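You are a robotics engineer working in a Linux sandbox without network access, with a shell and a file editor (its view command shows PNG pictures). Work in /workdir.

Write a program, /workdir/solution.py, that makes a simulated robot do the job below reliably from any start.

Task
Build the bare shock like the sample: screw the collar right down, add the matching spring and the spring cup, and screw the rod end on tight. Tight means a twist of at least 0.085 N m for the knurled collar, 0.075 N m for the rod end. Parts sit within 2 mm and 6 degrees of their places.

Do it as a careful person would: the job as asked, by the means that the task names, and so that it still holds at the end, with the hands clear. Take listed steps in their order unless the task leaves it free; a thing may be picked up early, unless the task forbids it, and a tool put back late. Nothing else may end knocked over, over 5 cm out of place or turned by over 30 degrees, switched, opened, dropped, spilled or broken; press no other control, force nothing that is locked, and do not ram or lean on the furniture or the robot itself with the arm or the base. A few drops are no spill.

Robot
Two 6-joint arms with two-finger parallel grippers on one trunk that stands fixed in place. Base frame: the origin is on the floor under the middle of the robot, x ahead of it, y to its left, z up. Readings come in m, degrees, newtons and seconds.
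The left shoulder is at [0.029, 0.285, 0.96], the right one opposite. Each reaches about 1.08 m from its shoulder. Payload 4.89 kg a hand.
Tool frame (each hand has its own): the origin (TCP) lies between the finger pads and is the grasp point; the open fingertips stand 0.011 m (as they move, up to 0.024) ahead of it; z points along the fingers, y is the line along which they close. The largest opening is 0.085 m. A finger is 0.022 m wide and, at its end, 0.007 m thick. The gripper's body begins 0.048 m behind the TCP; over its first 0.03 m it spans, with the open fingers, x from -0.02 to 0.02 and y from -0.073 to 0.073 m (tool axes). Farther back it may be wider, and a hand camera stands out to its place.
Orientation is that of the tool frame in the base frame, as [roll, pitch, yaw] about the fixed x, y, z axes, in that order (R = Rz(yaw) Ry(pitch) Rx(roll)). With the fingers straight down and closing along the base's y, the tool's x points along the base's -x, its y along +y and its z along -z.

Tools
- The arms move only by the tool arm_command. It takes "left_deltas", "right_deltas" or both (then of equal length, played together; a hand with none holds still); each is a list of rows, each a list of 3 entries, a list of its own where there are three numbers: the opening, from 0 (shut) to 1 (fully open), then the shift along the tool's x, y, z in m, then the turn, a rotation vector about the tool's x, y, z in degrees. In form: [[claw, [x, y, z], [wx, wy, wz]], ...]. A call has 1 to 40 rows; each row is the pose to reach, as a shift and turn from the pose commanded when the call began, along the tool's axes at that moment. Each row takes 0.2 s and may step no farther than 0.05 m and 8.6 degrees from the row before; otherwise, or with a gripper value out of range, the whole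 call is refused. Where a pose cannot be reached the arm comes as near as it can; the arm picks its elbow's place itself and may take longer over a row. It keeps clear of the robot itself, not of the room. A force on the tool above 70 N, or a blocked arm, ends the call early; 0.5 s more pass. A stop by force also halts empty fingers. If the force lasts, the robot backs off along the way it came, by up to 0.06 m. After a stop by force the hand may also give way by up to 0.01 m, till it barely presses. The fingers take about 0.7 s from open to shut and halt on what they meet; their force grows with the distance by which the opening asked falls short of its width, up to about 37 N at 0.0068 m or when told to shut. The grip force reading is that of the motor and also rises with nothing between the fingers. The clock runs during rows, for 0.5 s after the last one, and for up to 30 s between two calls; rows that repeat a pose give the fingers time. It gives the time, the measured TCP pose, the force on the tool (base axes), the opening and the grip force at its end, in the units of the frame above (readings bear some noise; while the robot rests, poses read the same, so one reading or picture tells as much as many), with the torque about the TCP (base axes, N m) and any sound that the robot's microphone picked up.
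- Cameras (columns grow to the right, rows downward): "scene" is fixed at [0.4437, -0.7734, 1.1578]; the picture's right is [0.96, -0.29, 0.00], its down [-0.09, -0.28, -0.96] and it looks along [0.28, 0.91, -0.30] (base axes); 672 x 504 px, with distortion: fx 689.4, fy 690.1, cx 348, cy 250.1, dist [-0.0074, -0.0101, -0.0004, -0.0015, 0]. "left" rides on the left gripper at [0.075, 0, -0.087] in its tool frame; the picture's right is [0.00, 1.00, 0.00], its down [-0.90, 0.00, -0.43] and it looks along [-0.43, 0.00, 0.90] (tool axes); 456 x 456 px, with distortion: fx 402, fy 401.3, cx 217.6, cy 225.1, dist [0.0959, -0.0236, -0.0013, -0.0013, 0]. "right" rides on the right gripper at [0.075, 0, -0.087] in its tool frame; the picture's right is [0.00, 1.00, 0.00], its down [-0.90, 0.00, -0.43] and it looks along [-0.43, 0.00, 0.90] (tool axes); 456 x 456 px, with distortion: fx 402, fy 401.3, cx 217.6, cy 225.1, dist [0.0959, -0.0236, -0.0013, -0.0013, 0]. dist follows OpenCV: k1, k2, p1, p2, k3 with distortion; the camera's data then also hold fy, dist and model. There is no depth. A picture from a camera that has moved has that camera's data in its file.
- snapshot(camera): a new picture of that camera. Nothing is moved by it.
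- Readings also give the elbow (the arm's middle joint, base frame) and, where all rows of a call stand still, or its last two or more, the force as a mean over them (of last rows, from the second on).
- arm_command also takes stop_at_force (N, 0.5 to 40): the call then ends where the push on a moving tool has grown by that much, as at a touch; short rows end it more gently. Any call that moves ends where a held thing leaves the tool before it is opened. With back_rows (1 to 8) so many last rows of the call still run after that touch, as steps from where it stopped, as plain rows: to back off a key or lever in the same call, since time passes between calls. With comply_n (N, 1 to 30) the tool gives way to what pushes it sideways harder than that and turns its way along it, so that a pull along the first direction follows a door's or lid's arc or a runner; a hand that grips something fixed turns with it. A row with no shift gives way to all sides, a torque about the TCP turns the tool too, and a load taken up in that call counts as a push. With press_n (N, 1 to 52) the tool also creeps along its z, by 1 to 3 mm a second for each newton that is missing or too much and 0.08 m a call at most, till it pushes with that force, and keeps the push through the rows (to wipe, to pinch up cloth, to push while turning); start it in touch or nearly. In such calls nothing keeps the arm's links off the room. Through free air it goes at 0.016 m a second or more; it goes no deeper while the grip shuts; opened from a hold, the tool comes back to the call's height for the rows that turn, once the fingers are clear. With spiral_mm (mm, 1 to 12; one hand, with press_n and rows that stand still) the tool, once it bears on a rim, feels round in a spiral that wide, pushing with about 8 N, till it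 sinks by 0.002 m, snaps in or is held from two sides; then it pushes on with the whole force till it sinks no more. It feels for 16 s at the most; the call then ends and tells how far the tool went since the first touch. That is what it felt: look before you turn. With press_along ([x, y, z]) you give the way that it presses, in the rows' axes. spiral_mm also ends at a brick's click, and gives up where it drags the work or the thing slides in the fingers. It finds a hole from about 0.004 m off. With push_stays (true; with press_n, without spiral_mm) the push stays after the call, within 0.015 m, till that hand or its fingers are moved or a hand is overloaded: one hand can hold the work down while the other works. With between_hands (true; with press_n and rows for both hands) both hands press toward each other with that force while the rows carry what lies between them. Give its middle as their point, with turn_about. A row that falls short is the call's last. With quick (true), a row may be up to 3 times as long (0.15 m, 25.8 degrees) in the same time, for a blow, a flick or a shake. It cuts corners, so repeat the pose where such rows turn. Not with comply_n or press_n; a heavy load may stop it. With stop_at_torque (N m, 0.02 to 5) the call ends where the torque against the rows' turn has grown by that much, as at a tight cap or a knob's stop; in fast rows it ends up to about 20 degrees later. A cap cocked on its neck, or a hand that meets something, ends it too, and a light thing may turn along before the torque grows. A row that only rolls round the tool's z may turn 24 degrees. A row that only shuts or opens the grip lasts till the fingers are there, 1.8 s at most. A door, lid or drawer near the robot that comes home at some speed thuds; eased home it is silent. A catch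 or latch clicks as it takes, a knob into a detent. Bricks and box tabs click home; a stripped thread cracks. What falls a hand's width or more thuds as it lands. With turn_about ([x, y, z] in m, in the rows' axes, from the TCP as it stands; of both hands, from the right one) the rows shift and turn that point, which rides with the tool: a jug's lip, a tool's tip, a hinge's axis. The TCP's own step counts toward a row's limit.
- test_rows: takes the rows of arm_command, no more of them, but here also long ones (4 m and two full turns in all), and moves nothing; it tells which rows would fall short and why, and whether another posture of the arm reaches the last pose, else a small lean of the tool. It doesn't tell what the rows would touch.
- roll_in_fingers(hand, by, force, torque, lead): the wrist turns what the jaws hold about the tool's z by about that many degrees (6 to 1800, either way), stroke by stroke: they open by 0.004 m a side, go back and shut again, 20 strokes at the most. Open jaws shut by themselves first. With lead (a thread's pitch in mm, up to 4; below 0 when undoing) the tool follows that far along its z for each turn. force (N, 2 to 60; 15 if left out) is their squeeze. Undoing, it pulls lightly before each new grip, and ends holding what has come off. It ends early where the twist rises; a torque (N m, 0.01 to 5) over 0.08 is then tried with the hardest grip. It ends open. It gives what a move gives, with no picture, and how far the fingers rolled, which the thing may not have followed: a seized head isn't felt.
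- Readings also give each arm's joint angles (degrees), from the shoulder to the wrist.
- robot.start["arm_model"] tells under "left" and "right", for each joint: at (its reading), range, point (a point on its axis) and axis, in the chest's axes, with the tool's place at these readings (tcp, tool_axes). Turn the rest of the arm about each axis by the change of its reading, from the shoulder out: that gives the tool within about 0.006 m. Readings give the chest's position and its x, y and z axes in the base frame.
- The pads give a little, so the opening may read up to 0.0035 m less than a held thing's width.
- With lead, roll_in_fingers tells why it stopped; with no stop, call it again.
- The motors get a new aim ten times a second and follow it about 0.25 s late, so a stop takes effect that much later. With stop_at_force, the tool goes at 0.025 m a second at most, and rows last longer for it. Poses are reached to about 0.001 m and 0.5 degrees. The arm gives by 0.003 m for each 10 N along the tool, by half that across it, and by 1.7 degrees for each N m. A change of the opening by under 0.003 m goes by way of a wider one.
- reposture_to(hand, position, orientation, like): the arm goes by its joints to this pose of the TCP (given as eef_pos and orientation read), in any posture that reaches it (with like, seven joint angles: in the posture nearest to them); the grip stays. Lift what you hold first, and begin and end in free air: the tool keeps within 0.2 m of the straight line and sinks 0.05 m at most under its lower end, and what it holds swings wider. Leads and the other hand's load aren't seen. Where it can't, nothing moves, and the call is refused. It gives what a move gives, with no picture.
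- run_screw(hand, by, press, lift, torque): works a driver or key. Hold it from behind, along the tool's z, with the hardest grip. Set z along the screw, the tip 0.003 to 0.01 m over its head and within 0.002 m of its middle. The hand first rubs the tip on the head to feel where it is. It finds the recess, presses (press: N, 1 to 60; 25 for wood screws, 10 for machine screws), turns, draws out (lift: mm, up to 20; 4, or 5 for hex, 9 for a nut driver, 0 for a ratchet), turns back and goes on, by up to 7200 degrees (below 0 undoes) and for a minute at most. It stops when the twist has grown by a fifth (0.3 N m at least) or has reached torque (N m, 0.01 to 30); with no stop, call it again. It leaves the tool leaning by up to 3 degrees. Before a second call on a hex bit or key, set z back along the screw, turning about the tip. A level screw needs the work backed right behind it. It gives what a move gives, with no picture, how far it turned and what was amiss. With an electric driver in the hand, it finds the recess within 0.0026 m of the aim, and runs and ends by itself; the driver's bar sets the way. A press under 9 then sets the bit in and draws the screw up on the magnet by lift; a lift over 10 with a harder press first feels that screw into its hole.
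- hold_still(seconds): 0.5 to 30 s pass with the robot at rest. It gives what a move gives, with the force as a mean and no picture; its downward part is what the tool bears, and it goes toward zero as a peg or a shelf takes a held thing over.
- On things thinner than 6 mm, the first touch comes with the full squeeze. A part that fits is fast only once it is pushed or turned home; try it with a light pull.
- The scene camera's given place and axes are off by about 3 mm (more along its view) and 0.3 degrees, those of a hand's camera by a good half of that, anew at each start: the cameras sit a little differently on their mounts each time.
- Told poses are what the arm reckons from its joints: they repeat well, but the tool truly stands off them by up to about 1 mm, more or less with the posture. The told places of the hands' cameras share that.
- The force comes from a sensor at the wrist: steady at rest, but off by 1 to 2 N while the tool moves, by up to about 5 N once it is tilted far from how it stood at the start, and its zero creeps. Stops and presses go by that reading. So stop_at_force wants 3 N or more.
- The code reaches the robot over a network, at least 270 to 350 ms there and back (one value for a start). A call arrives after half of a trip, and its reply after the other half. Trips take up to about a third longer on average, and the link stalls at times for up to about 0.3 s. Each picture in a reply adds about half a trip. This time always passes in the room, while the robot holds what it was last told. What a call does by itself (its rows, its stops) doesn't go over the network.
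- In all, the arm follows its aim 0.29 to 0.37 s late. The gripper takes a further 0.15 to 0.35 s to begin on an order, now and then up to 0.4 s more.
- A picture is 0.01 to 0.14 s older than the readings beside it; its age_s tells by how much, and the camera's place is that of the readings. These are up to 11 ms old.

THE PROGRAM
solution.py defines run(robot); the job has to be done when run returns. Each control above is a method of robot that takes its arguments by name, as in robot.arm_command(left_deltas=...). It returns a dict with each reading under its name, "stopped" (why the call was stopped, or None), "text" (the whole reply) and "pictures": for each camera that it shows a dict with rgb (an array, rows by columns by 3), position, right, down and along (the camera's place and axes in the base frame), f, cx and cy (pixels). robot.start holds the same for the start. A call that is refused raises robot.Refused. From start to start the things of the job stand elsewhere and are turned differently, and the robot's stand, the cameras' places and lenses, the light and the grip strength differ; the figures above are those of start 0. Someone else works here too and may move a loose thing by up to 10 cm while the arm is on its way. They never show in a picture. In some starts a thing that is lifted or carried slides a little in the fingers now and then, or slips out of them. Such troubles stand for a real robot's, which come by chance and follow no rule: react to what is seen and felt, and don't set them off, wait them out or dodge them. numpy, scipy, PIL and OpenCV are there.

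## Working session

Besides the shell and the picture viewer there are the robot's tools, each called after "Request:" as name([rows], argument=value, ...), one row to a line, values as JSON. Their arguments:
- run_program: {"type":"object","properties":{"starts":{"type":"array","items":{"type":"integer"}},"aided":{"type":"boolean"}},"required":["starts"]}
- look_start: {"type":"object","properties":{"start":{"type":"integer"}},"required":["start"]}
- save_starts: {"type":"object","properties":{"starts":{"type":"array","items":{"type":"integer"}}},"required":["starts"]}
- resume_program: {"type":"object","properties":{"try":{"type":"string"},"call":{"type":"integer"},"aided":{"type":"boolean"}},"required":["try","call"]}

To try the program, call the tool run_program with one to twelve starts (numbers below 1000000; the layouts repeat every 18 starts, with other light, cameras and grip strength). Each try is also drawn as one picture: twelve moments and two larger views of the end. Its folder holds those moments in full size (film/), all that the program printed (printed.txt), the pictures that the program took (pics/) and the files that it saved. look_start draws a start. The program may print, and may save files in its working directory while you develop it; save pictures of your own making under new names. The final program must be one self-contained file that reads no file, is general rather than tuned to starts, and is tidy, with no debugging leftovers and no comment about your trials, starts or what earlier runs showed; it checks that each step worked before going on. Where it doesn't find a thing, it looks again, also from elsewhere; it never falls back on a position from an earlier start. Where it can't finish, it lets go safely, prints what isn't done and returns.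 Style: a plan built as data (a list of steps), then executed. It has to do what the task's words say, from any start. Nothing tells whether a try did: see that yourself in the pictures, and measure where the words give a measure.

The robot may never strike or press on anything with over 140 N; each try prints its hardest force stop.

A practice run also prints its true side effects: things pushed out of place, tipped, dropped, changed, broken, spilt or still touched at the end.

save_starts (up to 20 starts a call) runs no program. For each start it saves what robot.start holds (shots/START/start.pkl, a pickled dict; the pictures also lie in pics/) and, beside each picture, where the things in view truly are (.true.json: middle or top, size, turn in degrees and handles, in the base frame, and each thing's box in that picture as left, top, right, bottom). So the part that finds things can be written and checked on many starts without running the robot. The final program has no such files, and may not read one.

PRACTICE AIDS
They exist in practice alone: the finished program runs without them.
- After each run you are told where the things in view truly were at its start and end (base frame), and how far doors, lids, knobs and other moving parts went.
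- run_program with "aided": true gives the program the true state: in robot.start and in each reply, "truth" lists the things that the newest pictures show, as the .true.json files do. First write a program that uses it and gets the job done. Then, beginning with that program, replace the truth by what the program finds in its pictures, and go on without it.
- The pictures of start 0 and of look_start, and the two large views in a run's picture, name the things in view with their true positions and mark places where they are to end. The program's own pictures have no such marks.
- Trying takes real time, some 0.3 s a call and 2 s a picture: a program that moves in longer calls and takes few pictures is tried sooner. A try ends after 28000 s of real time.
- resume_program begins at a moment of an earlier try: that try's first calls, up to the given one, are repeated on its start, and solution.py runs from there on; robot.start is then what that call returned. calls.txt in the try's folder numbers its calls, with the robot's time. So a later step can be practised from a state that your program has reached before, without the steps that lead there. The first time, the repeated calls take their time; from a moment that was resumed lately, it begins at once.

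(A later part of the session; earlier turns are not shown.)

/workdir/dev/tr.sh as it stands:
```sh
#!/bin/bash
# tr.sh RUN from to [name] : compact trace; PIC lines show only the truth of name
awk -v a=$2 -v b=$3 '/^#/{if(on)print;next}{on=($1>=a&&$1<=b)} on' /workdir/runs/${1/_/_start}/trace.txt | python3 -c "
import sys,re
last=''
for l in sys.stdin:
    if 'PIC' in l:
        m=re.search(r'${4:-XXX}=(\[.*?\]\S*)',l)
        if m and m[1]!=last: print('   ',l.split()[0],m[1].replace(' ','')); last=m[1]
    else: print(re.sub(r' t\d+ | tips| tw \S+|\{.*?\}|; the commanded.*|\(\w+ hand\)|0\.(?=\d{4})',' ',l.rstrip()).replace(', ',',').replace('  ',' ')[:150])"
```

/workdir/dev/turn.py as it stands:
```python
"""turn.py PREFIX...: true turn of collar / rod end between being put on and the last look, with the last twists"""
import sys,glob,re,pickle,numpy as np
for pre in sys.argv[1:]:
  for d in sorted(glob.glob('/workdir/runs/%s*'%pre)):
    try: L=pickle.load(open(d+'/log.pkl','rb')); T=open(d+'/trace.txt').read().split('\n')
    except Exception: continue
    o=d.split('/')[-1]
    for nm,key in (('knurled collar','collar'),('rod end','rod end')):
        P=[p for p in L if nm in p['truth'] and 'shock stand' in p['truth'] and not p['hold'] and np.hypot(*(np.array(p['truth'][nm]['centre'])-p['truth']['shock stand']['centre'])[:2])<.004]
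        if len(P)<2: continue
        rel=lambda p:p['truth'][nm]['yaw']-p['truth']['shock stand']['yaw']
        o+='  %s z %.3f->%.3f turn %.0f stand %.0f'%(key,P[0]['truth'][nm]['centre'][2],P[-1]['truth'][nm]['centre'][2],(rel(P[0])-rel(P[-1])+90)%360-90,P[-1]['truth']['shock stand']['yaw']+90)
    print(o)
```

Request:
run_program(starts=[90,91,92,95,96,97,100,102,107], aided=true)

```text
start 90: the program ran to its end; ended at 505 s after 258 calls; force stops 0; side effects: none; picture: runs/026_start90/film.png
truly, at the start (base frame, m): blue coil spring middle [0.749, -0.038, 0.756], turned -113.0 degrees; spring cup middle [0.715, -0.083, 0.745], turned -104.0 degrees; knurled collar middle [0.851, -0.107, 0.744], turned -81.0 degrees; rod end middle [0.749, -0.149, 0.752], turned 161.0 degrees; left tow shackle middle [0.772, -0.36, 0.827], turned to 0.0 degrees (shut 0.0, open 100.0); left front truck wheel middle [0.704, -0.456, 0.793], turned to 0.0 degrees (shut 0.0, open 360.0); right tow shackle middle [0.828, -0.36, 0.827], turned to 0.0 degrees (shut 0.0, open 100.0); yellow coil spring middle [0.737, 0.058, 0.756], turned -20.0 degrees; left steering knuckle middle [0.73, -0.453, 0.795], turned to 0.0 degrees (shut -14.0, open 14.0); tie rod middle [0.788, -0.424, 0.806], slid to 0.0 (shut -0.008, open 0.008); sandpaper sheet middle [0.783, -0.296, 0.741], its own corners [[0.806, -0.244, 0.74], [0.727, -0.287, 0.74], [0.76, -0.348, 0.74], [0.839, -0.306, 0.74]], 100% lying open; temperature dial middle [0.862, -0.302, 0.816], turned to 0.0 degrees (shut 0.0, open 240.0); sample shock middle [0.826, 0.105, 0.794], turned -90.0 degrees; soldering station switch middle [0.844, -0.254, 0.762], turned to -12.0 degrees (shut -12.0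, open 12.0); shock stand middle [0.826, -0.03, 0.785], turned -90.0 degrees; soldering station middle [0.967, -0.3, 0.794], turned -90.0 degrees
truly, at the end (base frame, m): blue coil spring middle [0.828, -0.028, 0.8], turned -119.0 degrees; spring cup middle [0.828, -0.029, 0.818], turned -112.0 degrees; knurled collar middle [0.828, -0.029, 0.78], turned -154.0 degrees; rod end middle [0.828, -0.029, 0.835], turned 67.0 degrees; left front truck wheel middle [0.704, -0.456, 0.793], turned to 0.0 degrees (shut 0.0, open 360.0); left steering knuckle middle [0.73, -0.453, 0.795], turned to 0.0 degrees (shut -14.0, open 14.0); truck body shell middle [0.8, -0.633, 0.892], turned -90.0 degrees; model truck middle [0.8, -0.61, 0.834], turned -90.0 degrees; left tow shackle middle [0.772, -0.36, 0.827], turned to 0.0 degrees (shut 0.0, open 100.0); tie rod middle [0.788, -0.424, 0.806], slid to 0.0 (shut -0.008, open 0.008); small screw middle [0.747, -0.618, 0.742], turned -70.0 degrees; left rear truck wheel middle [0.704, -0.781, 0.793], turned to 0.0 degrees (shut 0.0, open 360.0); long nose pliers middle [0.725, -0.717, 0.744], turned -90.0 degrees
truly, parts that move: left tow shackle turns from 0 (shut) to 100 (open) degrees: 0 at the start, 0 to 0 on the way, 0 at the end; left front truck wheel turns from 0 (shut) to 360 (open) degrees: 0 at the start, 0 to 0 on the way, 0 at the end; right tow shackle turns from 0 (shut) to 100 (open) degrees: 0 at the start, 0 to 0 on the way, 0 at the end; left steering knuckle turns from -14 (shut) to 14 (open) degrees: 0 at the start, 0 to 0 on the way, 0 at the end; tie rod slides from -8 (shut) to 8 (open) mm: 0 at the start, 0 to 0 on the way, 0 at the end; temperature dial turns from 0 (shut) to 240 (open) degrees: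 0 at the start, 0 to 0 on the way, 0 at the end; soldering station switch turns from -12 (shut) to 12 (open) degrees: -12 at the start, -12 to -12 on the way, -12 at the end; right steering knuckle turns from -14 (shut) to 14 (open) degrees: 0 at the start, 0 to 0 on the way, 0 at the end
[102] The collar is down and tight: 0.198 N m after 4.0 turns.
[257] The rod end is down and tight: 0.154 N m after 6.4 turns.
[258] The shock is built.

start 91: the program ran to its end; ended at 478 s after 254 calls; force stops 0; side effects: none; picture: runs/026_start91/film.png
truly, at the start (base frame, m): blue coil spring middle [0.765, -0.052, 0.756], turned 178.0 degrees; spring cup middle [0.729, 0.045, 0.745], turned -133.0 degrees; knurled collar middle [0.795, -0.143, 0.744], turned -127.0 degrees; rod end middle [0.802, -0.012, 0.752], turned -166.0 degrees; left tow shackle middle [0.822, -0.36, 0.827], turned to 0.0 degrees (shut 0.0, open 100.0); left front truck wheel middle [0.754, -0.456, 0.793], turned to 0.0 degrees (shut 0.0, open 360.0); right tow shackle middle [0.878, -0.36, 0.827], turned to 0.0 degrees (shut 0.0, open 100.0); tie rod middle [0.838, -0.424, 0.806], slid to 0.0 (shut -0.008, open 0.008); sandpaper sheet middle [0.833, -0.296, 0.741], its own corners [[0.856, -0.244, 0.74], [0.777, -0.287, 0.74], [0.81, -0.348, 0.74], [0.889, -0.306, 0.74]], 100% lying open; temperature dial middle [0.912, -0.302, 0.816], turned to 0.0 degrees (shut 0.0, open 240.0); soldering station switch middle [0.894, -0.254, 0.762], turned to -12.0 degrees (shut -12.0, open 12.0); yellow coil spring middle [0.787, 0.058, 0.756], turned -20.0 degrees; sample shock middle [0.876, 0.105, 0.794], turned -90.0 degrees; shock stand middle [0.876, -0.03, 0.785],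 turned -90.0 degrees; soldering station middle [1.017, -0.3, 0.794], turned -90.0 degrees
truly, at the end (base frame, m): blue coil spring middle [0.877, -0.03, 0.8], turned 173.0 degrees; spring cup middle [0.877, -0.03, 0.818], turned -116.0 degrees; knurled collar middle [0.876, -0.031, 0.78], turned -123.0 degrees; rod end middle [0.876, -0.031, 0.835], turned 71.0 degrees; left front truck wheel middle [0.754, -0.456, 0.793], turned to 0.0 degrees (shut 0.0, open 360.0); truck body shell middle [0.85, -0.633, 0.892], turned -90.0 degrees
truly, parts that move: left tow shackle turns from 0 (shut) to 100 (open) degrees: 0 at the start, 0 to 0 on the way, 0 at the end; left front truck wheel turns from 0 (shut) to 360 (open) degrees: 0 at the start, 0 to 0 on the way, 0 at the end; right tow shackle turns from 0 (shut) to 100 (open) degrees: 0 at the start, 0 to 0 on the way, 0 at the end; tie rod slides from -8 (shut) to 8 (open) mm: 0 at the start, 0 to 0 on the way, 0 at the end; temperature dial turns from 0 (shut) to 240 (open) degrees: 0 at the start, 0 to 0 on the way, 0 at the end; soldering station switch turns from -12 (shut) to 12 (open) degrees: -12 at the start, -12 to -12 on the way, -12 at the end; throttle lever slides from -22 (shut) to 22 (open) mm: -0 at the start, -0 to -0 on the way, -0 at the end; transmitter power switch turns from -12 (shut) to 12 (open) degrees: -12 at the start, -12 to -12 on the way, -12 at the end
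[101] The collar is down and tight: 0.140 N m after 4.1 turns.
[253] The rod end is down and tight: 0.137 N m after 6.5 turns.
[254] The shock is built.

start 92: the program ran to its end; ended at 1435 s after 554 calls; force stops 0; side effects: sk cup on the floor; picture: runs/026_start92/film.png
truly, at the start (base frame, m): blue coil spring middle [0.804, 0.091, 0.756], turned 35.0 degrees; spring cup middle [0.769, 0.003, 0.745], turned -84.0 degrees; knurled collar middle [0.894, -0.047, 0.744], turned 153.0 degrees; rod end middle [0.807, -0.011, 0.752], turned 110.0 degrees; yellow coil spring middle [0.787, 0.158, 0.756], turned -20.0 degrees; left tow shackle middle [0.822, -0.26, 0.827], turned to 0.0 degrees (shut 0.0, open 100.0); left front truck wheel middle [0.754, -0.356, 0.793], turned to 0.0 degrees (shut 0.0, open 360.0); sample shock middle [0.876, 0.205, 0.794], turned -90.0 degrees; left steering knuckle middle [0.78, -0.353, 0.795], turned to 0.0 degrees (shut -14.0, open 14.0); tie rod middle [0.838, -0.323, 0.806], slid to 0.0 (shut -0.008, open 0.008); right tow shackle middle [0.878, -0.26, 0.827], turned to 0.0 degrees (shut 0.0, open 100.0); shock stand middle [0.876, 0.07, 0.785], turned -90.0 degrees; sandpaper sheet middle [0.833, -0.196, 0.741], its own corners [[0.856, -0.144, 0.74], [0.777, -0.186, 0.74], [0.81, -0.248, 0.74], [0.889, -0.206, 0.74]], 100% lying open
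truly, at the end (base frame, m): blue coil spring middle [0.877, 0.07, 0.8], turned 31.0 degrees; knurled collar middle [0.876, 0.07, 0.78], turned -125.0 degrees; rod end middle [0.823, -0.029, 0.745], turned 17.0 degrees; left rear truck wheel middle [0.754, -0.681, 0.793], turned to 0.0 degrees (shut 0.0, open 360.0); left front truck wheel middle [0.754, -0.356, 0.793], turned to 0.0 degrees (shut 0.0, open 360.0); truck body shell middle [0.85, -0.533, 0.892], turned -90.0 degrees; long nose pliers middle [0.776, -0.617, 0.744], turned -90.0 degrees; left steering knuckle middle [0.78, -0.353, 0.795], turned to 0.0 degrees (shut -14.0, open 14.0); small screw middle [0.797, -0.518, 0.742], turned -70.0 degrees
truly, parts that move: left tow shackle turns from 0 (shut) to 100 (open) degrees: 0 at the start, 0 to 0 on the way, 0 at the end; left front truck wheel turns from 0 (shut) to 360 (open) degrees: 0 at the start, 0 to 0 on the way, 0 at the end; left steering knuckle turns from -14 (shut) to 14 (open) degrees: 0 at the start, 0 to 0 on the way, 0 at the end; tie rod slides from -8 (shut) to 8 (open) mm: 0 at the start, 0 to 0 on the way, 0 at the end; right tow shackle turns from 0 (shut) to 100 (open) degrees: 0 at the start, 0 to 0 on the way, 0 at the end; left rear truck wheel turns from 0 (shut) to 360 (open) degrees: 0 at the start, 0 to 0 on the way, 0 at the end; steering wheel turns from -35 (shut) to 35 (open) degrees: -0 at the start, -0 to -0 on the way, -0 at the end; temperature dial turns from 0 (shut) to 240 (open) degrees: 0 at the start, 0 to 0 on the way, 0 at the end
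[103] The collar is down and tight: 0.203 N m after 4.0 turns.
[133] put the spring cup on: the left hand was stopped: stopped in row 6 (left hand): the held thing left the tool; the commanded pose is now the measured one
[175] put the spring cup on: not everything that is needed can be seen
[211] put the spring cup on: not everything that is needed can be seen
[247] put the spring cup on: not everything that is needed can be seen
[355] put the spring cup on: not everything that is needed can be seen
[417] put the spring cup on: not everything that is needed can be seen
[475] put the spring cup on: not everything that is needed can be seen
[553] put the spring cup on: not everything that is needed can be seen
[554] Not done: put the spring cup on; put the rod end on; screw the rod end tight

start 95: the program ran to its end; ended at 720 s after 361 calls; force stops 0; side effects: none; picture: runs/026_start95/film.png
truly, at the start (base frame, m): blue coil spring middle [0.741, -0.037, 0.756], turned 150.0 degrees; spring cup middle [0.796, 0.049, 0.745], turned 41.0 degrees; knurled collar middle [0.821, -0.099, 0.744], turned -103.0 degrees; rod end middle [0.89, -0.095, 0.752], turned 134.0 degrees; left tow shackle middle [0.822, -0.31, 0.827], turned to 0.0 degrees (shut 0.0, open 100.0); left front truck wheel middle [0.754, -0.406, 0.793], turned to 0.0 degrees (shut 0.0, open 360.0); left steering knuckle middle [0.78, -0.403, 0.795], turned to 0.0 degrees (shut -14.0, open 14.0); right tow shackle middle [0.878, -0.31, 0.827], turned to 0.0 degrees (shut 0.0, open 100.0); yellow coil spring middle [0.787, 0.108, 0.756], turned -20.0 degrees; sandpaper sheet middle [0.833, -0.246, 0.741], its own corners [[0.856, -0.194, 0.74], [0.777, -0.237,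 0.74], [0.81, -0.298, 0.74], [0.889, -0.256, 0.74]], 100% lying open; temperature dial middle [0.912, -0.252, 0.816], turned to 0.0 degrees (shut 0.0, open 240.0); soldering station switch middle [0.894, -0.204, 0.762], turned to -12.0 degrees (shut -12.0, open 12.0); model truck middle [0.85, -0.56, 0.834], turned -90.0 degrees; truck body shell middle [0.85, -0.583, 0.892], turned -90.0 degrees; sample shock middle [0.876, 0.155, 0.794], turned -90.0 degrees
truly, at the end (base frame, m): blue coil spring middle [0.877, 0.019, 0.8], turned 120.0 degrees; spring cup middle [0.877, 0.019, 0.818], turned 47.0 degrees; knurled collar middle [0.877, 0.019, 0.78], turned -103.0 degrees; rod end middle [0.877, 0.019, 0.835], turned 37.0 degrees; left front truck wheel middle [0.754, -0.406, 0.793], turned to 0.0 degrees (shut 0.0, open 360.0); left steering knuckle middle [0.78, -0.403, 0.795], turned to 0.0 degrees (shut -14.0, open 14.0); truck body shell middle [0.85, -0.583, 0.892], turned -90.0 degrees
truly, parts that move: left tow shackle turns from 0 (shut) to 100 (open) degrees: 0 at the start, 0 to 0 on the way, 0 at the end; left front truck wheel turns from 0 (shut) to 360 (open) degrees: 0 at the start, 0 to 0 on the way, 0 at the end; left steering knuckle turns from -14 (shut) to 14 (open) degrees: 0 at the start, 0 to 0 on the way, 0 at the end; right tow shackle turns from 0 (shut) to 100 (open) degrees: 0 at the start, 0 to 0 on the way, 0 at the end; temperature dial turns from 0 (shut) to 240 (open) degrees: 0 at the start, 0 to 0 on the way, 0 at the end; soldering station switch turns from -12 (shut) to 12 (open) degrees: -12 at the start, -12 to -12 on the way, -12 at the end; left rear truck wheel turns from 0 (shut) to 360 (open) degrees: 0 at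 the start, 0 to 0 on the way, 0 at the end; throttle lever slides from -22 (shut) to 22 (open) mm: -0 at the start, -0 to -0 on the way, -0 at the end
[104] The collar is down and tight: 0.313 N m after 4.0 turns.
[360] The rod end is down and tight: 0.173 N m after 6.5 turns.
[361] The shock is built.

start 96: the program ran to its end; ended at 926 s after 441 calls; force stops 0; side effects: none; picture: runs/026_start96/film.png
truly, at the start (base frame, m): blue coil spring middle [0.79, 0.072, 0.756], turned 161.0 degrees; spring cup middle [0.851, 0.015, 0.745], turned -106.0 degrees; knurled collar middle [0.824, -0.04, 0.744], turned -161.0 degrees; rod end middle [0.813, 0.0, 0.752], turned 116.0 degrees; left tow shackle middle [0.872, -0.36, 0.827], turned to 0.0 degrees (shut 0.0, open 100.0); left front truck wheel middle [0.804, -0.456, 0.793], turned to 0.0 degrees (shut 0.0, open 360.0); sandpaper sheet middle [0.883, -0.296, 0.741], its own corners [[0.906, -0.244, 0.74], [0.827, -0.287, 0.74], [0.86, -0.348, 0.74], [0.939, -0.306, 0.74]], 100% lying open; right tow shackle middle [0.928, -0.36, 0.827], turned to 0.0 degrees (shut 0.0, open 100.0); soldering station switch middle [0.944, -0.254, 0.762], turned to -12.0 degrees (shut -12.0, open 12.0); yellow coil spring middle [0.837, 0.058, 0.756], turned -20.0 degrees; shock stand middle [0.926, -0.03, 0.785], turned -90.0 degrees
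truly, at the end (base frame, m): blue coil spring middle [0.927, -0.03, 0.8], turned -94.0 degrees; spring cup middle [0.927, -0.03, 0.818], turned -139.0 degrees; knurled collar middle [0.926, -0.03, 0.78], turned 66.0 degrees; rod end middle [0.926, -0.03, 0.835], turned 40.0 degrees; left front truck wheel middle [0.804, -0.456, 0.793], turned to 0.0 degrees (shut 0.0, open 360.0)
truly, parts that move: left tow shackle turns from 0 (shut) to 100 (open) degrees: 0 at the start, 0 to 0 on the way, 0 at the end; left front truck wheel turns from 0 (shut) to 360 (open) degrees: 0 at the start, 0 to 0 on the way, 0 at the end; right tow shackle turns from 0 (shut) to 100 (open) degrees: 0 at the start, 0 to 0 on the way, 0 at the end; soldering station switch turns from -12 (shut) to 12 (open) degrees: -12 at the start, -12 to -12 on the way, -12 at the end; throttle lever slides from -22 (shut) to 22 (open) mm: -0 at the start, -0 to -0 on the way, -0 at the end; transmitter power switch turns from -12 (shut) to 12 (open) degrees: -12 at the start, -12 to -12 on the way, -12 at the end; steering wheel turns from -35 (shut) to 35 (open) degrees: -0 at the start, -0 to -0 on the way, -0 at the end
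[165] The collar is down and tight: 0.176 N m after 4.0 turns.
[200] put the spring cup on: the spring cup is not between the fingers
[440] The rod end is down and tight: 0.183 N m after 6.5 turns.
[441] The shock is built.

start 97: the program ran to its end; ended at 497 s after 250 calls; force stops 0; side effects: none; picture: runs/026_start97/film.png
truly, at the start (base frame, m): blue coil spring middle [0.708, 0.067, 0.756], turned -77.0 degrees; spring cup middle [0.729, -0.004, 0.745], turned -169.0 degrees; knurled collar middle [0.889, -0.092, 0.744], turned 117.0 degrees; rod end middle [0.813, -0.062, 0.752], turned -109.0 degrees; left tow shackle middle [0.772, -0.31, 0.827], turned to 0.0 degrees (shut 0.0, open 100.0); left front truck wheel middle [0.704, -0.406, 0.793], turned to 0.0 degrees (shut 0.0, open 360.0); left steering knuckle middle [0.73, -0.403, 0.795], turned to 0.0 degrees (shut -14.0, open 14.0); right tow shackle middle [0.828, -0.31, 0.827], turned to 0.0 degrees (shut 0.0, open 100.0); tie rod middle [0.788, -0.374, 0.806], slid to 0.0 (shut -0.008, open 0.008); yellow coil spring middle [0.737, 0.108, 0.756], turned -20.0 degrees; sample shock middle [0.826, 0.155, 0.794], turned -90.0 degrees; temperature dial middle [0.862, -0.252, 0.816], turned to 0.0 degrees (shut 0.0, open 240.0); sandpaper sheet middle [0.783, -0.246, 0.741], its own corners [[0.806, -0.194, 0.74], [0.727, -0.237, 0.74], [0.76, -0.298, 0.74], [0.839, -0.256, 0.74]], 100% lying open; model truck middle [0.8, -0.56, 0.834], turned -90.0 degrees; soldering station switch middle [0.844, -0.204, 0.762], turned to -12.0 degrees (shut -12.0, open 12.0); right steering knuckle middle [0.87, -0.403, 0.795], turned to 0.0 degrees (shut -14.0, open 14.0)
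truly, at the end (base frame, m): blue coil spring middle [0.824, 0.019, 0.8], turned -95.0 degrees; spring cup middle [0.824, 0.019, 0.818], turned 175.0 degrees; knurled collar middle [0.824, 0.02, 0.78], turned -151.0 degrees; rod end middle [0.824, 0.02, 0.835], turned 40.0 degrees; left front truck wheel middle [0.704, -0.406, 0.793], turned to 0.0 degrees (shut 0.0, open 360.0); truck body shell middle [0.8, -0.583, 0.892], turned -90.0 degrees; left steering knuckle middle [0.73, -0.403, 0.795], turned to 0.0 degrees (shut -14.0, open 14.0); left rear truck wheel middle [0.704, -0.731, 0.793], turned to 0.0 degrees (shut 0.0, open 360.0); model truck middle [0.8, -0.56, 0.834], turned -90.0 degrees; small screw middle [0.747, -0.568, 0.742], turned -70.0 degrees; long nose pliers middle [0.725, -0.667, 0.744], turned -90.0 degrees; tie rod middle [0.788, -0.374, 0.806], slid to 0.0 (shut -0.008, open 0.008); left tow shackle middle [0.772, -0.31, 0.827], turned to 0.0 degrees (shut 0.0, open 100.0)
truly, parts that move: left tow shackle turns from 0 (shut) to 100 (open) degrees: 0 at the start, 0 to 0 on the way, 0 at the end; left front truck wheel turns from 0 (shut) to 360 (open) degrees: 0 at the start, 0 to 0 on the way, 0 at the end; left steering knuckle turns from -14 (shut) to 14 (open) degrees: 0 at the start, 0 to 0 on the way, 0 at the end; right tow shackle turns from 0 (shut) to 100 (open) degrees: 0 at the start, 0 to 0 on the way, 0 at the end; tie rod slides from -8 (shut) to 8 (open) mm: 0 at the start, 0 to 0 on the way, 0 at the end; temperature dial turns from 0 (shut) to 240 (open) degrees: 0 at the start, 0 to 0 on the way, 0 at the end; soldering station switch turns from -12 (shut) to 12 (open) degrees: -12 at the start, -12 to -12 on the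 way, -12 at the end; right steering knuckle turns from -14 (shut) to 14 (open) degrees: 0 at the start, 0 to 0 on the way, 0 at the end
[98] The collar is down and tight: 0.205 N m after 4.0 turns.
[249] The rod end is down and tight: 0.144 N m after 6.5 turns.
[250] The shock is built.

start 100: the program ran to its end; ended at 1867 s after 830 calls; force stops 0; side effects: none; picture: runs/026_start100/film.png
truly, at the start (base frame, m): blue coil spring middle [0.789, 0.046, 0.756], turned 73.0 degrees; spring cup middle [0.729, 0.128, 0.745], turned -161.0 degrees; knurled collar middle [0.81, -0.061, 0.744], turned -164.0 degrees; rod end middle [0.76, -0.075, 0.752], turned 71.0 degrees; yellow coil spring middle [0.787, 0.108, 0.756], turned -20.0 degrees; sample shock middle [0.876, 0.155, 0.794], turned -90.0 degrees; left tow shackle middle [0.822, -0.31, 0.827], turned to 0.0 degrees (shut 0.0, open 100.0); left front truck wheel middle [0.754, -0.406, 0.793], turned to 0.0 degrees (shut 0.0, open 360.0); right tow shackle middle [0.878, -0.31, 0.827], turned to 0.0 degrees (shut 0.0, open 100.0); tie rod middle [0.838, -0.374, 0.806], slid to 0.0 (shut -0.008, open 0.008); sandpaper sheet middle [0.833, -0.246, 0.741], its own corners [[0.856, -0.194, 0.74], [0.777, -0.237, 0.74], [0.81, -0.298, 0.74], [0.889, -0.256, 0.74]], 100% lying open; shock stand middle [0.876, 0.02, 0.785], turned -90.0 degrees
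truly, at the end (base frame, m): blue coil spring middle [0.875, 0.019, 0.8], turned 82.0 degrees; spring cup middle [0.875, 0.019, 0.818], turned -176.0 degrees; knurled collar middle [0.875, 0.02, 0.78], turned -163.0 degrees; rod end middle [0.875, 0.02, 0.835], turned 163.0 degrees; left front truck wheel middle [0.754, -0.406, 0.793], turned to 0.0 degrees (shut 0.0, open 360.0); truck body shell middle [0.85, -0.583, 0.892], turned -90.0 degrees; left rear truck wheel middle [0.754, -0.731, 0.793], turned to 0.0 degrees (shut 0.0, open 360.0); model truck middle [0.85, -0.56, 0.834], turned -90.0 degrees
truly, parts that move: left tow shackle turns from 0 (shut) to 100 (open) degrees: 0 at the start, 0 to 0 on the way, 0 at the end; left front truck wheel turns from 0 (shut) to 360 (open) degrees: 0 at the start, 0 to 0 on the way, 0 at the end; right tow shackle turns from 0 (shut) to 100 (open) degrees: 0 at the start, 0 to 0 on the way, 0 at the end; tie rod slides from -8 (shut) to 8 (open) mm: 0 at the start, 0 to 0 on the way, 0 at the end; left rear truck wheel turns from 0 (shut) to 360 (open) degrees: 0 at the start, 0 to 0 on the way, 0 at the end; steering wheel turns from -35 (shut) to 35 (open) degrees: -0 at the start, -0 to -0 on the way, -0 at the end; throttle lever slides from -22 (shut) to 22 (open) mm: -0 at the start, -0 to -0 on the way, -0 at the end; transmitter power switch turns from -12 (shut) to 12 (open) degrees: -12 at the start, -12 to -12 on the way, -12 at the end
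[100] The collar is down and tight: 0.192 N m after 4.0 turns.
[156] put the rod end on: the left hand was stopped: stopped in row 8 (left hand): the held thing left the tool; the commanded pose is now the measured one
[207] put the rod end on: the hand met something on its way down
[287] put the rod end on: the rod end does not stay where it is seen
[360] put the rod end on: not everything that is needed can be seen
[377] put the rod end on: the hand met something on its way down
[482] put the rod end on: the rod end does not stay on its foot
[578] put the rod end on: the rod end does not stay on its foot
[829] The rod end is down and tight: 0.201 N m after 6.5 turns.
[830] The shock is built.

start 102: the program ran to its end; ended at 671 s after 306 calls; force stops 0; side effects: none; picture: runs/026_start102/film.png
truly, at the start (base frame, m): blue coil spring middle [0.81, -0.119, 0.756], turned 12.0 degrees; spring cup middle [0.857, 0.008, 0.745], turned -79.0 degrees; knurled collar middle [0.857, -0.107, 0.744], turned 124.0 degrees; rod end middle [0.798, -0.044, 0.752], turned 71.0 degrees; yellow coil spring middle [0.837, 0.058, 0.756], turned -20.0 degrees; left tow shackle middle [0.872, -0.36, 0.827], turned to 0.0 degrees (shut 0.0, open 100.0)
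truly, at the end (base frame, m): spring cup middle [0.857, 0.008, 0.745], turned -79.0 degrees; knurled collar middle [0.927, -0.03, 0.78], turned 6.0 degrees; rod end middle [0.798, -0.044, 0.752], turned 71.0 degrees; left front truck wheel middle [0.804, -0.456, 0.793], turned to 0.0 degrees (shut 0.0, open 360.0)
truly, parts that move: left tow shackle turns from 0 (shut) to 100 (open) degrees: 0 at the start, 0 to 0 on the way, 0 at the end; left front truck wheel turns from 0 (shut) to 360 (open) degrees: 0 at the start, 0 to 0 on the way, 0 at the end; throttle lever slides from -22 (shut) to 22 (open) mm: -0 at the start, -0 to -0 on the way, -0 at the end; transmitter power switch turns from -12 (shut) to 12 (open) degrees: -12 at the start, -12 to -12 on the way, -12 at the end; steering wheel turns from -35 (shut) to 35 (open) degrees: -0 at the start, -0 to -0 on the way, -0 at the end; temperature dial turns from 0 (shut) to 240 (open) degrees: 0 at the start, 0 to 0 on the way, 0 at the end; right tow shackle turns from 0 (shut) to 100 (open) degrees: 0 at the start, 0 to 0 on the way, 0 at the end; soldering station switch turns from -12 (shut) to 12 (open) degrees: -12 at the start, -12 to -12 on the way, -12 at the end
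[169] The collar is down and tight: 0.210 N m after 4.0 turns.
[179] put the matching spring on: the right hand was stopped: stopped in row 10 (right hand): the held thing left the tool; the commanded pose is now the measured one
[203] put the matching spring on: the right hand was stopped: stopped in row 11 (right hand): the held thing left the tool; the commanded pose is now the measured one
[221] put the matching spring on: the hand met something on its way down
[253] put the matching spring on: the right hand was stopped: stopped in row 8 (right hand): the held thing left the tool; the commanded pose is now the measured one
[271] put the matching spring on: the hand met something on its way down
[282] put the matching spring on: the hand met something on its way down
[293] put the matching spring on: the hand met something on its way down
[304] put the matching spring on: the hand met something on its way down
[306] Not done: put the matching spring on; put the spring cup on; put the rod end on; screw the rod end tight

start 107: the program ran to its end; ended at 896 s after 433 calls; force stops 0; side effects: none; picture: runs/026_start107/film.png
truly, at the start (base frame, m): blue coil spring middle [0.829, -0.041, 0.756], turned -167.0 degrees; spring cup middle [0.805, -0.103, 0.745], turned 62.0 degrees; knurled collar middle [0.868, -0.132, 0.744], turned -87.0 degrees; rod end middle [0.86, -0.078, 0.752], turned 78.0 degrees; left tow shackle middle [0.872, -0.36, 0.827], turned to 0.0 degrees (shut 0.0, open 100.0); left front truck wheel middle [0.804, -0.456, 0.793], turned to 0.0 degrees (shut 0.0, open 360.0); right tow shackle middle [0.928, -0.36, 0.827], turned to 0.0 degrees (shut 0.0, open 100.0); sandpaper sheet middle [0.883, -0.296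, 0.741], its own corners [[0.906, -0.244, 0.74], [0.827, -0.287, 0.74], [0.86, -0.348, 0.74], [0.939, -0.306, 0.74]], 100% lying open; temperature dial middle [0.962, -0.302, 0.816], turned to 0.0 degrees (shut 0.0, open 240.0); soldering station switch middle [0.944, -0.254, 0.762], turned to -12.0 degrees (shut -12.0, open 12.0); yellow coil spring middle [0.837, 0.058, 0.756], turned -20.0 degrees
truly, at the end (base frame, m): blue coil spring middle [0.928, -0.031, 0.8], turned 61.0 degrees; spring cup middle [0.928, -0.031, 0.818], turned -100.0 degrees; knurled collar middle [0.928, -0.031, 0.78], turned -136.0 degrees; rod end middle [0.928, -0.031, 0.835], turned -140.0 degrees; left front truck wheel middle [0.804, -0.456, 0.793], turned to 0.0 degrees (shut 0.0, open 360.0)
truly, parts that move: left tow shackle turns from 0 (shut) to 100 (open) degrees: 0 at the start, 0 to 0 on the way, 0 at the end; left front truck wheel turns from 0 (shut) to 360 (open) degrees: 0 at the start, 0 to 0 on the way, 0 at the end; right tow shackle turns from 0 (shut) to 100 (open) degrees: 0 at the start, 0 to 0 on the way, 0 at the end; temperature dial turns from 0 (shut) to 240 (open) degrees: 0 at the start, 0 to 0 on the way, 0 at the end; soldering station switch turns from -12 (shut) to 12 (open) degrees: -12 at the start, -12 to -12 on the way, -12 at the end; throttle lever slides from -22 (shut) to 22 (open) mm: -0 at the start, -0 to -0 on the way, -0 at the end; transmitter power switch turns from -12 (shut) to 12 (open) degrees: -12 at the start, -12 to -12 on the way, -12 at the end; steering wheel turns from -35 (shut) to 35 (open) degrees: -0 at the start, -0 to -0 on the way, -0 at the end
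[170] The collar is down and tight: 0.182 N m after 4.0 turns.
[432] The rod end is down and tight: 0.155 N m after 6.5 turns.
[433] The shock is built.
```

```bash
cd /workdir/dev; python3 turn.py 026; python3 rep.py 026 | grep -E '==|screw|stand yaw' | cut -c1-150 | sed 's/\[.The.*//'; cat slips.py
```

```text
026_start100  collar z 0.785->0.780 turn -1 stand -2  rod end z 0.839->0.835 turn 171 stand -2
026_start102  collar z 0.785->0.780 turn 0 stand -1
026_start107  collar z 0.785->0.780 turn 0 stand -8  rod end z 0.839->0.835 turn 156 stand -8
026_start90  collar z 0.785->0.780 turn 0 stand -3  rod end z 0.839->0.835 turn 142 stand -3
026_start91  collar z 0.785->0.780 turn 1 stand -1  rod end z 0.839->0.835 turn 135 stand -1
026_start92  collar z 0.785->0.780 turn 0 stand 0
026_start95  collar z 0.785->0.780 turn -1 stand -7  rod end z 0.839->0.835 turn 169 stand -7
026_start96  collar z 0.785->0.780 turn 0 stand -10  rod end z 0.839->0.835 turn 164 stand -10
026_start97  collar z 0.785->0.780 turn 0 stand -9  rod end z 0.839->0.835 turn 161 stand -9
== 026_start90 layout 0 
    screw r ln0 n=28 free 0.014+-0.006 max 0.03 Fz 7.1 last [0.02, 0.04, 0.1, 0.11, 0.15, 0.19, 0.22, 0.18] w 0.0248
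    screw r ln0 n=31 free 0.034+-0.033 max 0.12 Fz 3.6 last [0.1, 0.12, 0.11, 0.11, 0.17, 0.13, 0.16, 0.1] w 0.0132
    stand yaw ['0', '0', '0', '0', '0', '-3']
== 026_start91 layout 1 
    screw r ln0 n=31 free -0.007+-0.019 max 0.05 Fz 4.5 last [0.04, 0.06, 0.11, 0.12, 0.09, 0.11, 0.15, 0.1] w 0.0248
    screw r ln0 n=34 free 0.016+-0.034 max 0.09 Fz 4.0 last [0.1, 0.07, 0.12, 0.12, 0.1, 0.1, 0.06, 0.05] w 0.0144
    stand yaw ['0', '-1', '-1', '-1', '-1', '-1']
== 026_start92 layout 2 
    screw l ln0 n=29 free 0.011+-0.007 max 0.02 Fz 6.9 last [0.01, 0.1, 0.13, 0.09, 0.15, 0.24, 0.21, 0.13] w 0.0248
    stand yaw ['0', '0', '0', '0', '0', '0', '0', '0', '0', '0', '0', '0', '0', '0', '0', '0', '0', '0', '0', '0', '0', '0', '0', '0']
== 026_start95 layout 5 
    screw l ln0 n=28 free 0.009+-0.011 max 0.03 Fz 6.1 last [0.01, 0.03, 0.12, 0.11, 0.16, 0.33, 0.34, 0.26] w 0.0249
    screw r ln8 n=46 free 0.003+-0.029 max 0.09 Fz 4.5 last [0.09, 0.12, 0.11, 0.11, 0.15, 0.15, 0.14, 0.21] w 0.0072
    stand yaw ['0', '0', '0', '0', '0', '-7']
== 026_start96 layout 6 
    screw r ln12 n=38 free -0.001+-0.011 max 0.02 Fz 6.1 last [0.08, 0.09, 0.17, 0.09, 0.16, 0.19, 0.16, 0.14] w 0.0247
    screw r ln16 n=49 free 0.014+-0.038 max 0.10 Fz 4.4 last [0.1, 0.13, 0.13, 0.16, 0.12, 0.15, 0.18, 0.2] w 0.0072
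    stand yaw ['0', '0', '0', '0', '0', '-10']
== 026_start97 layout 7 
    screw r ln-0 n=28 free 0.021+-0.010 max 0.04 Fz 8.8 last [0.02, 0.02, 0.09, 0.14, 0.15, 0.23, 0.23, 0.16] w 0.0248
    screw r ln0 n=35 free 0.048+-0.031 max 0.11 Fz 5.1 last [0.12, 0.13, 0.15, 0.17, 0.16, 0.14, 0.19, 0.16] w 0.0132
    stand yaw ['0', '0', '0', '0', '0', '-9']
== 026_start100 layout 10 
    screw l ln0 n=28 free 0.028+-0.014 max 0.05 Fz 6.4 last [0.03, 0.05, 0.12, 0.13, 0.17, 0.16, 0.23, 0.22] w 0.0248
    screw l ln8 n=47 free 0.008+-0.037 max 0.12 Fz 4.5 last [0.09, 0.13, 0.1, 0.15, 0.13, 0.17, 0.19, 0.23] w 0.0076
    stand yaw ['0', '0', '0', '0', '0', '0', '0', '0', '0', '0', '0', '0', '0', '0', '0', '0', '0', '0', '0', '0', '0', '0', '0', '0', '0', '0', '-2']
== 026_start102 layout 12 
    screw r ln12 n=40 free 0.030+-0.017 max 0.07 Fz 6.1 last [0.09, 0.11, 0.11, 0.12, 0.17, 0.2, 0.23, 0.21] w 0.0248
    stand yaw ['0', '-1', '-1', '-1', '-1', '-1', '-1', '-1', '-1', '-1', '-1', '-1', '-1', '-1', '-1', '-1', '-1', '-1', '-1', '-1', '-1', '-1', '-1'
== 026_start107 layout 17 
    screw r ln12 n=41 free 0.022+-0.017 max 0.07 Fz 7.9 last [0.0, 0.09, 0.09, 0.11, 0.15, 0.16, 0.18, 0.16] w 0.0248
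    screw r ln16 n=52 free 0.022+-0.027 max 0.09 Fz 5.4 last [0.12, 0.08, 0.13, 0.08, 0.17, 0.13, 0.12, 0.17] w 0.0072
    stand yaw ['0', '0', '0', '0', '0', '-8']
"""slips.py PREFIX: what happened round each slip"""
import sys,glob,re,pickle,numpy as np
N={'collar':'knurled collar','spring':'blue coil spring','spring cup':'spring cup','rod end':'rod end'}
for d in sorted(glob.glob('/workdir/runs/%s*'%sys.argv[1])):
    try: T=open(d+'/trace.txt').read().split('\n'); L=pickle.load(open(d+'/log.pkl','rb'))
    except Exception: continue
    for l in T:
        m=re.match(r'(\d+) t(\d+) (\w) (\S+) tips (\S+) (\S+) (\S+) hd (\S+) ln (\S+) w (\S+)',l)
        if m and 'left the tool' in l:
            n=int(m[1]); B=[p for p in L if p['n']<n and p['hold']]
            if not B or n-B[-1]['n']>3: print(d.split('/')[-1],n,'(not held)'); continue
            k=N[B[-1]['hold'][0]]; f=lambda p:'%s y%.0f t%d'%(p['truth'][k]['centre'],p['truth'][k]['yaw'],p['truth'][k]['tilt']) if k in p['truth'] else '-'
            A=[p for p in L if p['n']>n and k in p['truth']]
            print(d.split('/')[-1],n,'t'+m[2],k,m[4][:18],'row',re.search(r'row (\d+)',l)[1],'stop',m[5],m[6],m[7],'| before',f(B[-1]),'| after',*(f(p)+' @%d'%p['n'] for p in A[:1]), 'SOUND' in l)
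```

```bash
cd /workdir/dev; ./tr.sh 026_92 122 142 "spring c" | cut -c1-140; echo; ./tr.sh 026_102 170 222 "blue coi" | cut -c1-140
```

```text
122 l move<travel<shock_shows  8395 0856 8701 hd -23.3 ln 25.8 w 0600 F [0.7,-0.4,0.5] 
    123 [0.769,0.003,0.745]/-84.0/0
124 l move<travel<look_at_part  7681 0035 8707 hd -30.7 ln -0.0 w 0340 F [0.6,0.5,-0.1] 
125 l feel<descend<look_at_part  7688 0030 7951 hd -30.6 ln -0.0 w 0340 F [-0.1,0.1,0.6]  
127 l move<take<put_on  7689 0030 7952 hd -30.6 ln -0.0 w 0340 F [-0.2,0.6,0.8] 
128 l feel<descend<take  7691 0031 7442 hd -30.6 ln -0.0 w 0340 F [0.1,-0.1,0.2]  
129 l grip<take<put_on  7692 0031 7444 hd -30.1 ln -0.0 w 0228 F [0.2,0.1,0.5] 
    130 [0.769,0.003,0.745]/-85.0/0
131 l move<rise<travel  7689 0032 8704 hd -30.1 ln -0.0 w 0228 F [-0.2,0.1,-0.5] 
    132 [0.768,0.004,0.872]/-85.0/0
133 l move<travel<look_at_stand  8771 0697 8709 hd -23.2 ln -0.0 w 0000 F [-0.6,0.0,0.0]  stopped in row 6 : the held thing left the tool 
## put the spring cup on: the left hand was stopped: stopped in row 6 : the held thing left the tool 
134 l move<travel<shock_shows  8402 0852 8705 hd -23.2 ln 26.0 w 0600 F [1.2,-0.5,1.1] 
    135 [0.155,0.052,0.005]/114.0/180
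136 l move<travel<shock_shows  8377 0605 8699 hd 11.7 ln 26.2 w 0600 F [0.8,-0.6,0.6] 
138 l move<travel<shock_shows  8558 1040 8705 hd -58.5 ln 26.0 w 0600 F [0.0,0.1,0.4] 
140 l move<travel<search  7699 1199 9601 hd 0.2 ln -0.0 w 0848 F [0.1,-0.1,0.4] 
142 l move<travel<look_at_part  8569 0915 8702 hd -30.0 ln 0.1 w 0340 F [-0.3,-0.3,0.2] 

170 r move<travel<look_at_part  8089 - 1182 8699 hd 171.8 ln 12.3 w 0308 F [-0.4,0.8,0.3] 
171 r feel<descend<look_at_part  8092 - 1187 7952 hd 171.7 ln 11.8 w 0308 F [0.0,-0.1,0.7]  
    172 [0.81,-0.119,0.756]/12.0/0
173 r move<take<put_on  8089 - 1197 7954 hd 171.7 ln 11.8 w 0308 F [-0.6,0.2,0.1] 
174 r feel<descend<take  8088 - 1192 7531 hd 171.7 ln 11.8 w 0308 F [-1.1,0.2,0.2]  
175 r grip<take<put_on  8087 - 1193 7531 hd 172.2 ln 11.9 w 0200 F [-0.9,0.1,0.6] 
    176 [0.81,-0.12,0.756]/12.0/0
177 r move<rise<travel  8086 - 1192 8696 hd 172.2 ln 11.9 w 0200 F [-0.9,0.4,0.2] 
    178 [0.809,-0.12,0.872]/12.0/0
179 r move<travel<look_at_stand  8558 - 0832 8692 hd 112.5 ln 12.2 w 0137 F [-0.9,-0.7,-0.1]  stopped in row 10 : the held thing left the to
## put the matching spring on: the right hand was stopped: stopped in row 10 : the held thing left the tool 
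180 r move<travel<shock_shows  8899 - 0457 8700 hd 24.8 ln 26.0 w 0605 F [0.5,-2.5,-0.1] 
    181 [0.838,-0.107,0.756]/-17.0/0
182 r move<travel<shock_shows  9062 - 0638 8695 hd 59.3 ln 26.4 w 0605 F [0.4,-2.2,-0.1] 
184 r move<travel<shock_shows  8858 - 0226 8697 hd -10.5 ln 25.7 w 0605 F [0.7,-2.0,0.6] 
186 r move<park<travel  4502 - 5247 1.0001 hd 0.2 ln -0.1 w 0605 F [-0.6,-0.4,0.3] 
187 l move<travel<search  6497 1193 9600 hd -27.1 ln 9.8 w 0852 F [0.0,0.5,0.1] 
188 l move<travel<search  7698 1204 9600 hd 0.0 ln -0.0 w 0852 F [-0.2,1.2,0.2] 
190 l move<park<travel  4494 5245 9993 hd 0.0 ln 0.2 w 0852 F [1.1,0.4,0.4] 
191 r move<travel<search  6507 - 0696 9599 hd 30.5 ln 9.9 w 0852 F [0.0,-1.1,0.3] 
192 r move<travel<search  7705 - 0699 9603 hd -0.1 ln 0.2 w 0852 F [-0.7,-0.8,0.6] 
194 r move<travel<look_at_part  8384 - 1063 8700 hd 127.1 ln 12.0 w 0308 F [-0.5,-0.5,0.6] 
195 r feel<descend<look_at_part  8382 - 1063 7944 hd 127.0 ln 12.0 w 0308 F [-0.7,-0.4,1.1]  
197 r move<take<put_on  8382 - 1063 7945 hd 127.0 ln 12.0 w 0308 F [-0.6,-0.3,0.9] 
198 r feel<descend<take  8375 - 1060 7534 hd 127.0 ln 12.0 w 0308 F [-0.6,-0.4,1.3]  
199 r grip<take<put_on  8375 - 1060 7535 hd 127.0 ln 12.0 w 0200 F [-0.4,-0.4,0.7] 
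    200 [0.838,-0.106,0.756]/-17.0/0
201 r move<rise<travel  8374 - 1067 8698 hd 127.0 ln 12.0 w 0200 F [-0.7,-0.8,0.1] 
    202 [0.838,-0.107,0.872]/-17.0/0
203 r move<travel<look_at_stand  8934 - 0578 8709 hd 62.7 ln 12.3 w 0137 F [-0.4,-1.9,0.4]  stopped in row 11 : the held thing left the tool
## put the matching spring on: the right hand was stopped: stopped in row 11 : the held thing left the tool 
204 r move<travel<shock_shows  8893 - 0459 8687 hd 24.5 ln 26.1 w 0601 F [1.0,-2.7,0.0] 
    205 [0.823,-0.047,0.75]/-23.0/90
206 r move<travel<shock_shows  9066 - 0635 8697 hd 59.2 ln 26.2 w 0601 F [0.6,-1.8,0.7] 
208 r move<travel<shock_shows  8865 - 0219 8701 hd -10.7 ln 25.9 w 0601 F [0.3,-1.9,-0.2] 
210 r move<park<travel  4494 - 5239 1.0020 hd 0.1 ln -0.1 w 0601 F [0.0,0.0,0.1] 
211 l move<travel<search  6506 1203 9589 hd -27.0 ln 9.9 w 0852 F [0.7,0.9,1.4] 
212 l move<travel<search  7698 1208 9595 hd 0.0 ln -0.0 w 0852 F [-0.1,0.4,-0.1] 
214 l move<park<travel  4499 5249 9992 hd 0.1 ln 0.2 w 0852 F [0.6,0.0,0.9] 
215 r move<travel<search  6519 - 0702 9591 hd 30.7 ln 9.8 w 0852 F [0.1,-1.3,0.6] 
216 r move<travel<search  7700 - 0704 9598 hd -0.2 ln -0.2 w 0852 F [-0.4,-0.4,0.4] 
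218 r move<travel<look_at_part  8224 - 0487 8697 hd 65.0 ln 0.1 w 0316 F [-0.3,-0.3,0.5] 
220 r move<take<put_on  8218 - 0480 8705 hd 67.5 ln 30.1 w 0316 F [1.0,-2.9,0.6] 
221 r feel<descend<take  8220 - 0481 7603 hd 67.6 ln 30.1 w 0312 F [1.1,-2.8,2.3]  stopped in row 24 : the force on the tool changed by as m
## put the matching spring on: the hand met something on its way down
222 r move<rise<let_go  8213 - 0481 8694 hd 67.5 ln 30.0 w 0316 F [0.7,-2.7,-0.3] 
```

```bash
cd /workdir/dev; python3 slips.py 0 | cut -c1-215; grep -h -c "" ../runs/026_start102/calls.txt; grep -n -i "thud\|sound" -r ../runs/*/calls.txt ../runs/*/printed.txt | head -3
```

```text
010_start42 155 t337 spring cup move<travel<look_a row 2 stop 0.8514 0.0148 0.8660 | before [0.851, 0.015, 0.796] y-107 t0 | after [0.846, 0.023, 0.745] y-111 t0 @159 False
012_start48 169 t357 blue coil spring move<travel<look_a row 9 stop 0.8518 -0.0878 0.8710 | before [0.81, -0.119, 0.871] y12 t0 | after [0.841, -0.157, 0.756] y35 t180 @173 False
014_start57 42 t93 rod end feel<set_down<take row 16 stop 0.7507 -0.0977 0.8028 | before [0.75, -0.097, 0.874] y-20 t92 | after [0.76, -0.057, 0.752] y172 t0 @43 False
015_start45 136 t303 rod end move<rise<topple row 1 stop 0.8051 0.0159 0.7745 | before - | after False
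015_start57 23 t52 spring cup move<travel<set_do row 20 stop 0.7329 -0.0924 0.8710 | before [0.694, -0.084, 0.874] y21 t1 | after [0.725, -0.095, 0.745] y-90 t0 @27 False
015_start57 58 (not held)
015_start57 67 (not held)
015_start57 85 t201 blue coil spring move<topple row 5 stop 0.7330 0.1145 0.7748 | before [0.734, 0.117, 0.871] y175 t130 | after False
015_start61 40 (not held)
015_start61 91 t216 blue coil spring move<travel<set_do row 17 stop 0.7076 0.0673 0.8695 | before - | after [0.702, 0.078, 0.756] y59 t180 @137 False
016_start61 121 t280 rod end move<travel<set_do row 14 stop 0.8133 -0.0636 0.8678 | before [0.812, -0.061, 0.869] y128 t93 | after [0.954, -0.125, 0.745] y159 t92 @124 False
018_start85 23 t54 knurled collar move<travel<look_a row 5 stop 0.8659 -0.0963 0.8717 | before [0.859, -0.136, 0.871] y-171 t0 | after [0.959, -0.136, 0.744] y-74 t0 @25 False
018_start85 45 (not held)
018_start85 68 (not held)
018_start87 101 t196 blue coil spring move<travel<look_a row 6 stop 0.8268 0.0700 0.8693 | before [0.714, 0.076, 0.872] y1 t0 | after [0.747, 0.074, 0.756] y4 t0 @103 False
019_start74 278 (not held)
019_start74 315 (not held)
019_start86 119 (not held)
019_start86 133 (not held)
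019_start86 143 (not held)
019_start86 153 (not held)
019_start86 163 (not held)
019_start86 173 (not held)
019_start86 183 (not held)
026_start100 156 t315 rod end move<travel<look_a row 8 stop 0.8208 -0.0234 0.8716 | before [0.759, -0.074, 0.878] y71 t0 | after [0.8, 0.101, 0.752] y-98 t175 @158 False
026_start102 179 t364 blue coil spring move<travel<look_a row 10 stop 0.8558 -0.0832 0.8692 | before [0.809, -0.12, 0.872] y12 t0 | after [0.838, -0.107, 0.756] y-17 t0 @181 False
026_start102 203 t423 blue coil spring move<travel<look_a row 11 stop 0.8934 -0.0578 0.8709 | before [0.838, -0.107, 0.872] y-17 t0 | after [0.823, -0.047, 0.75] y-23 t90 @205 False
026_start102 253 (not held)
026_start92 133 t271 spring cup move<travel<look_a row 6 stop 0.8771 0.0697 0.8709 | before [0.768, 0.004, 0.872] y-85 t0 | after [0.155, 0.052, 0.005] y114 t180 @135 False
306
```

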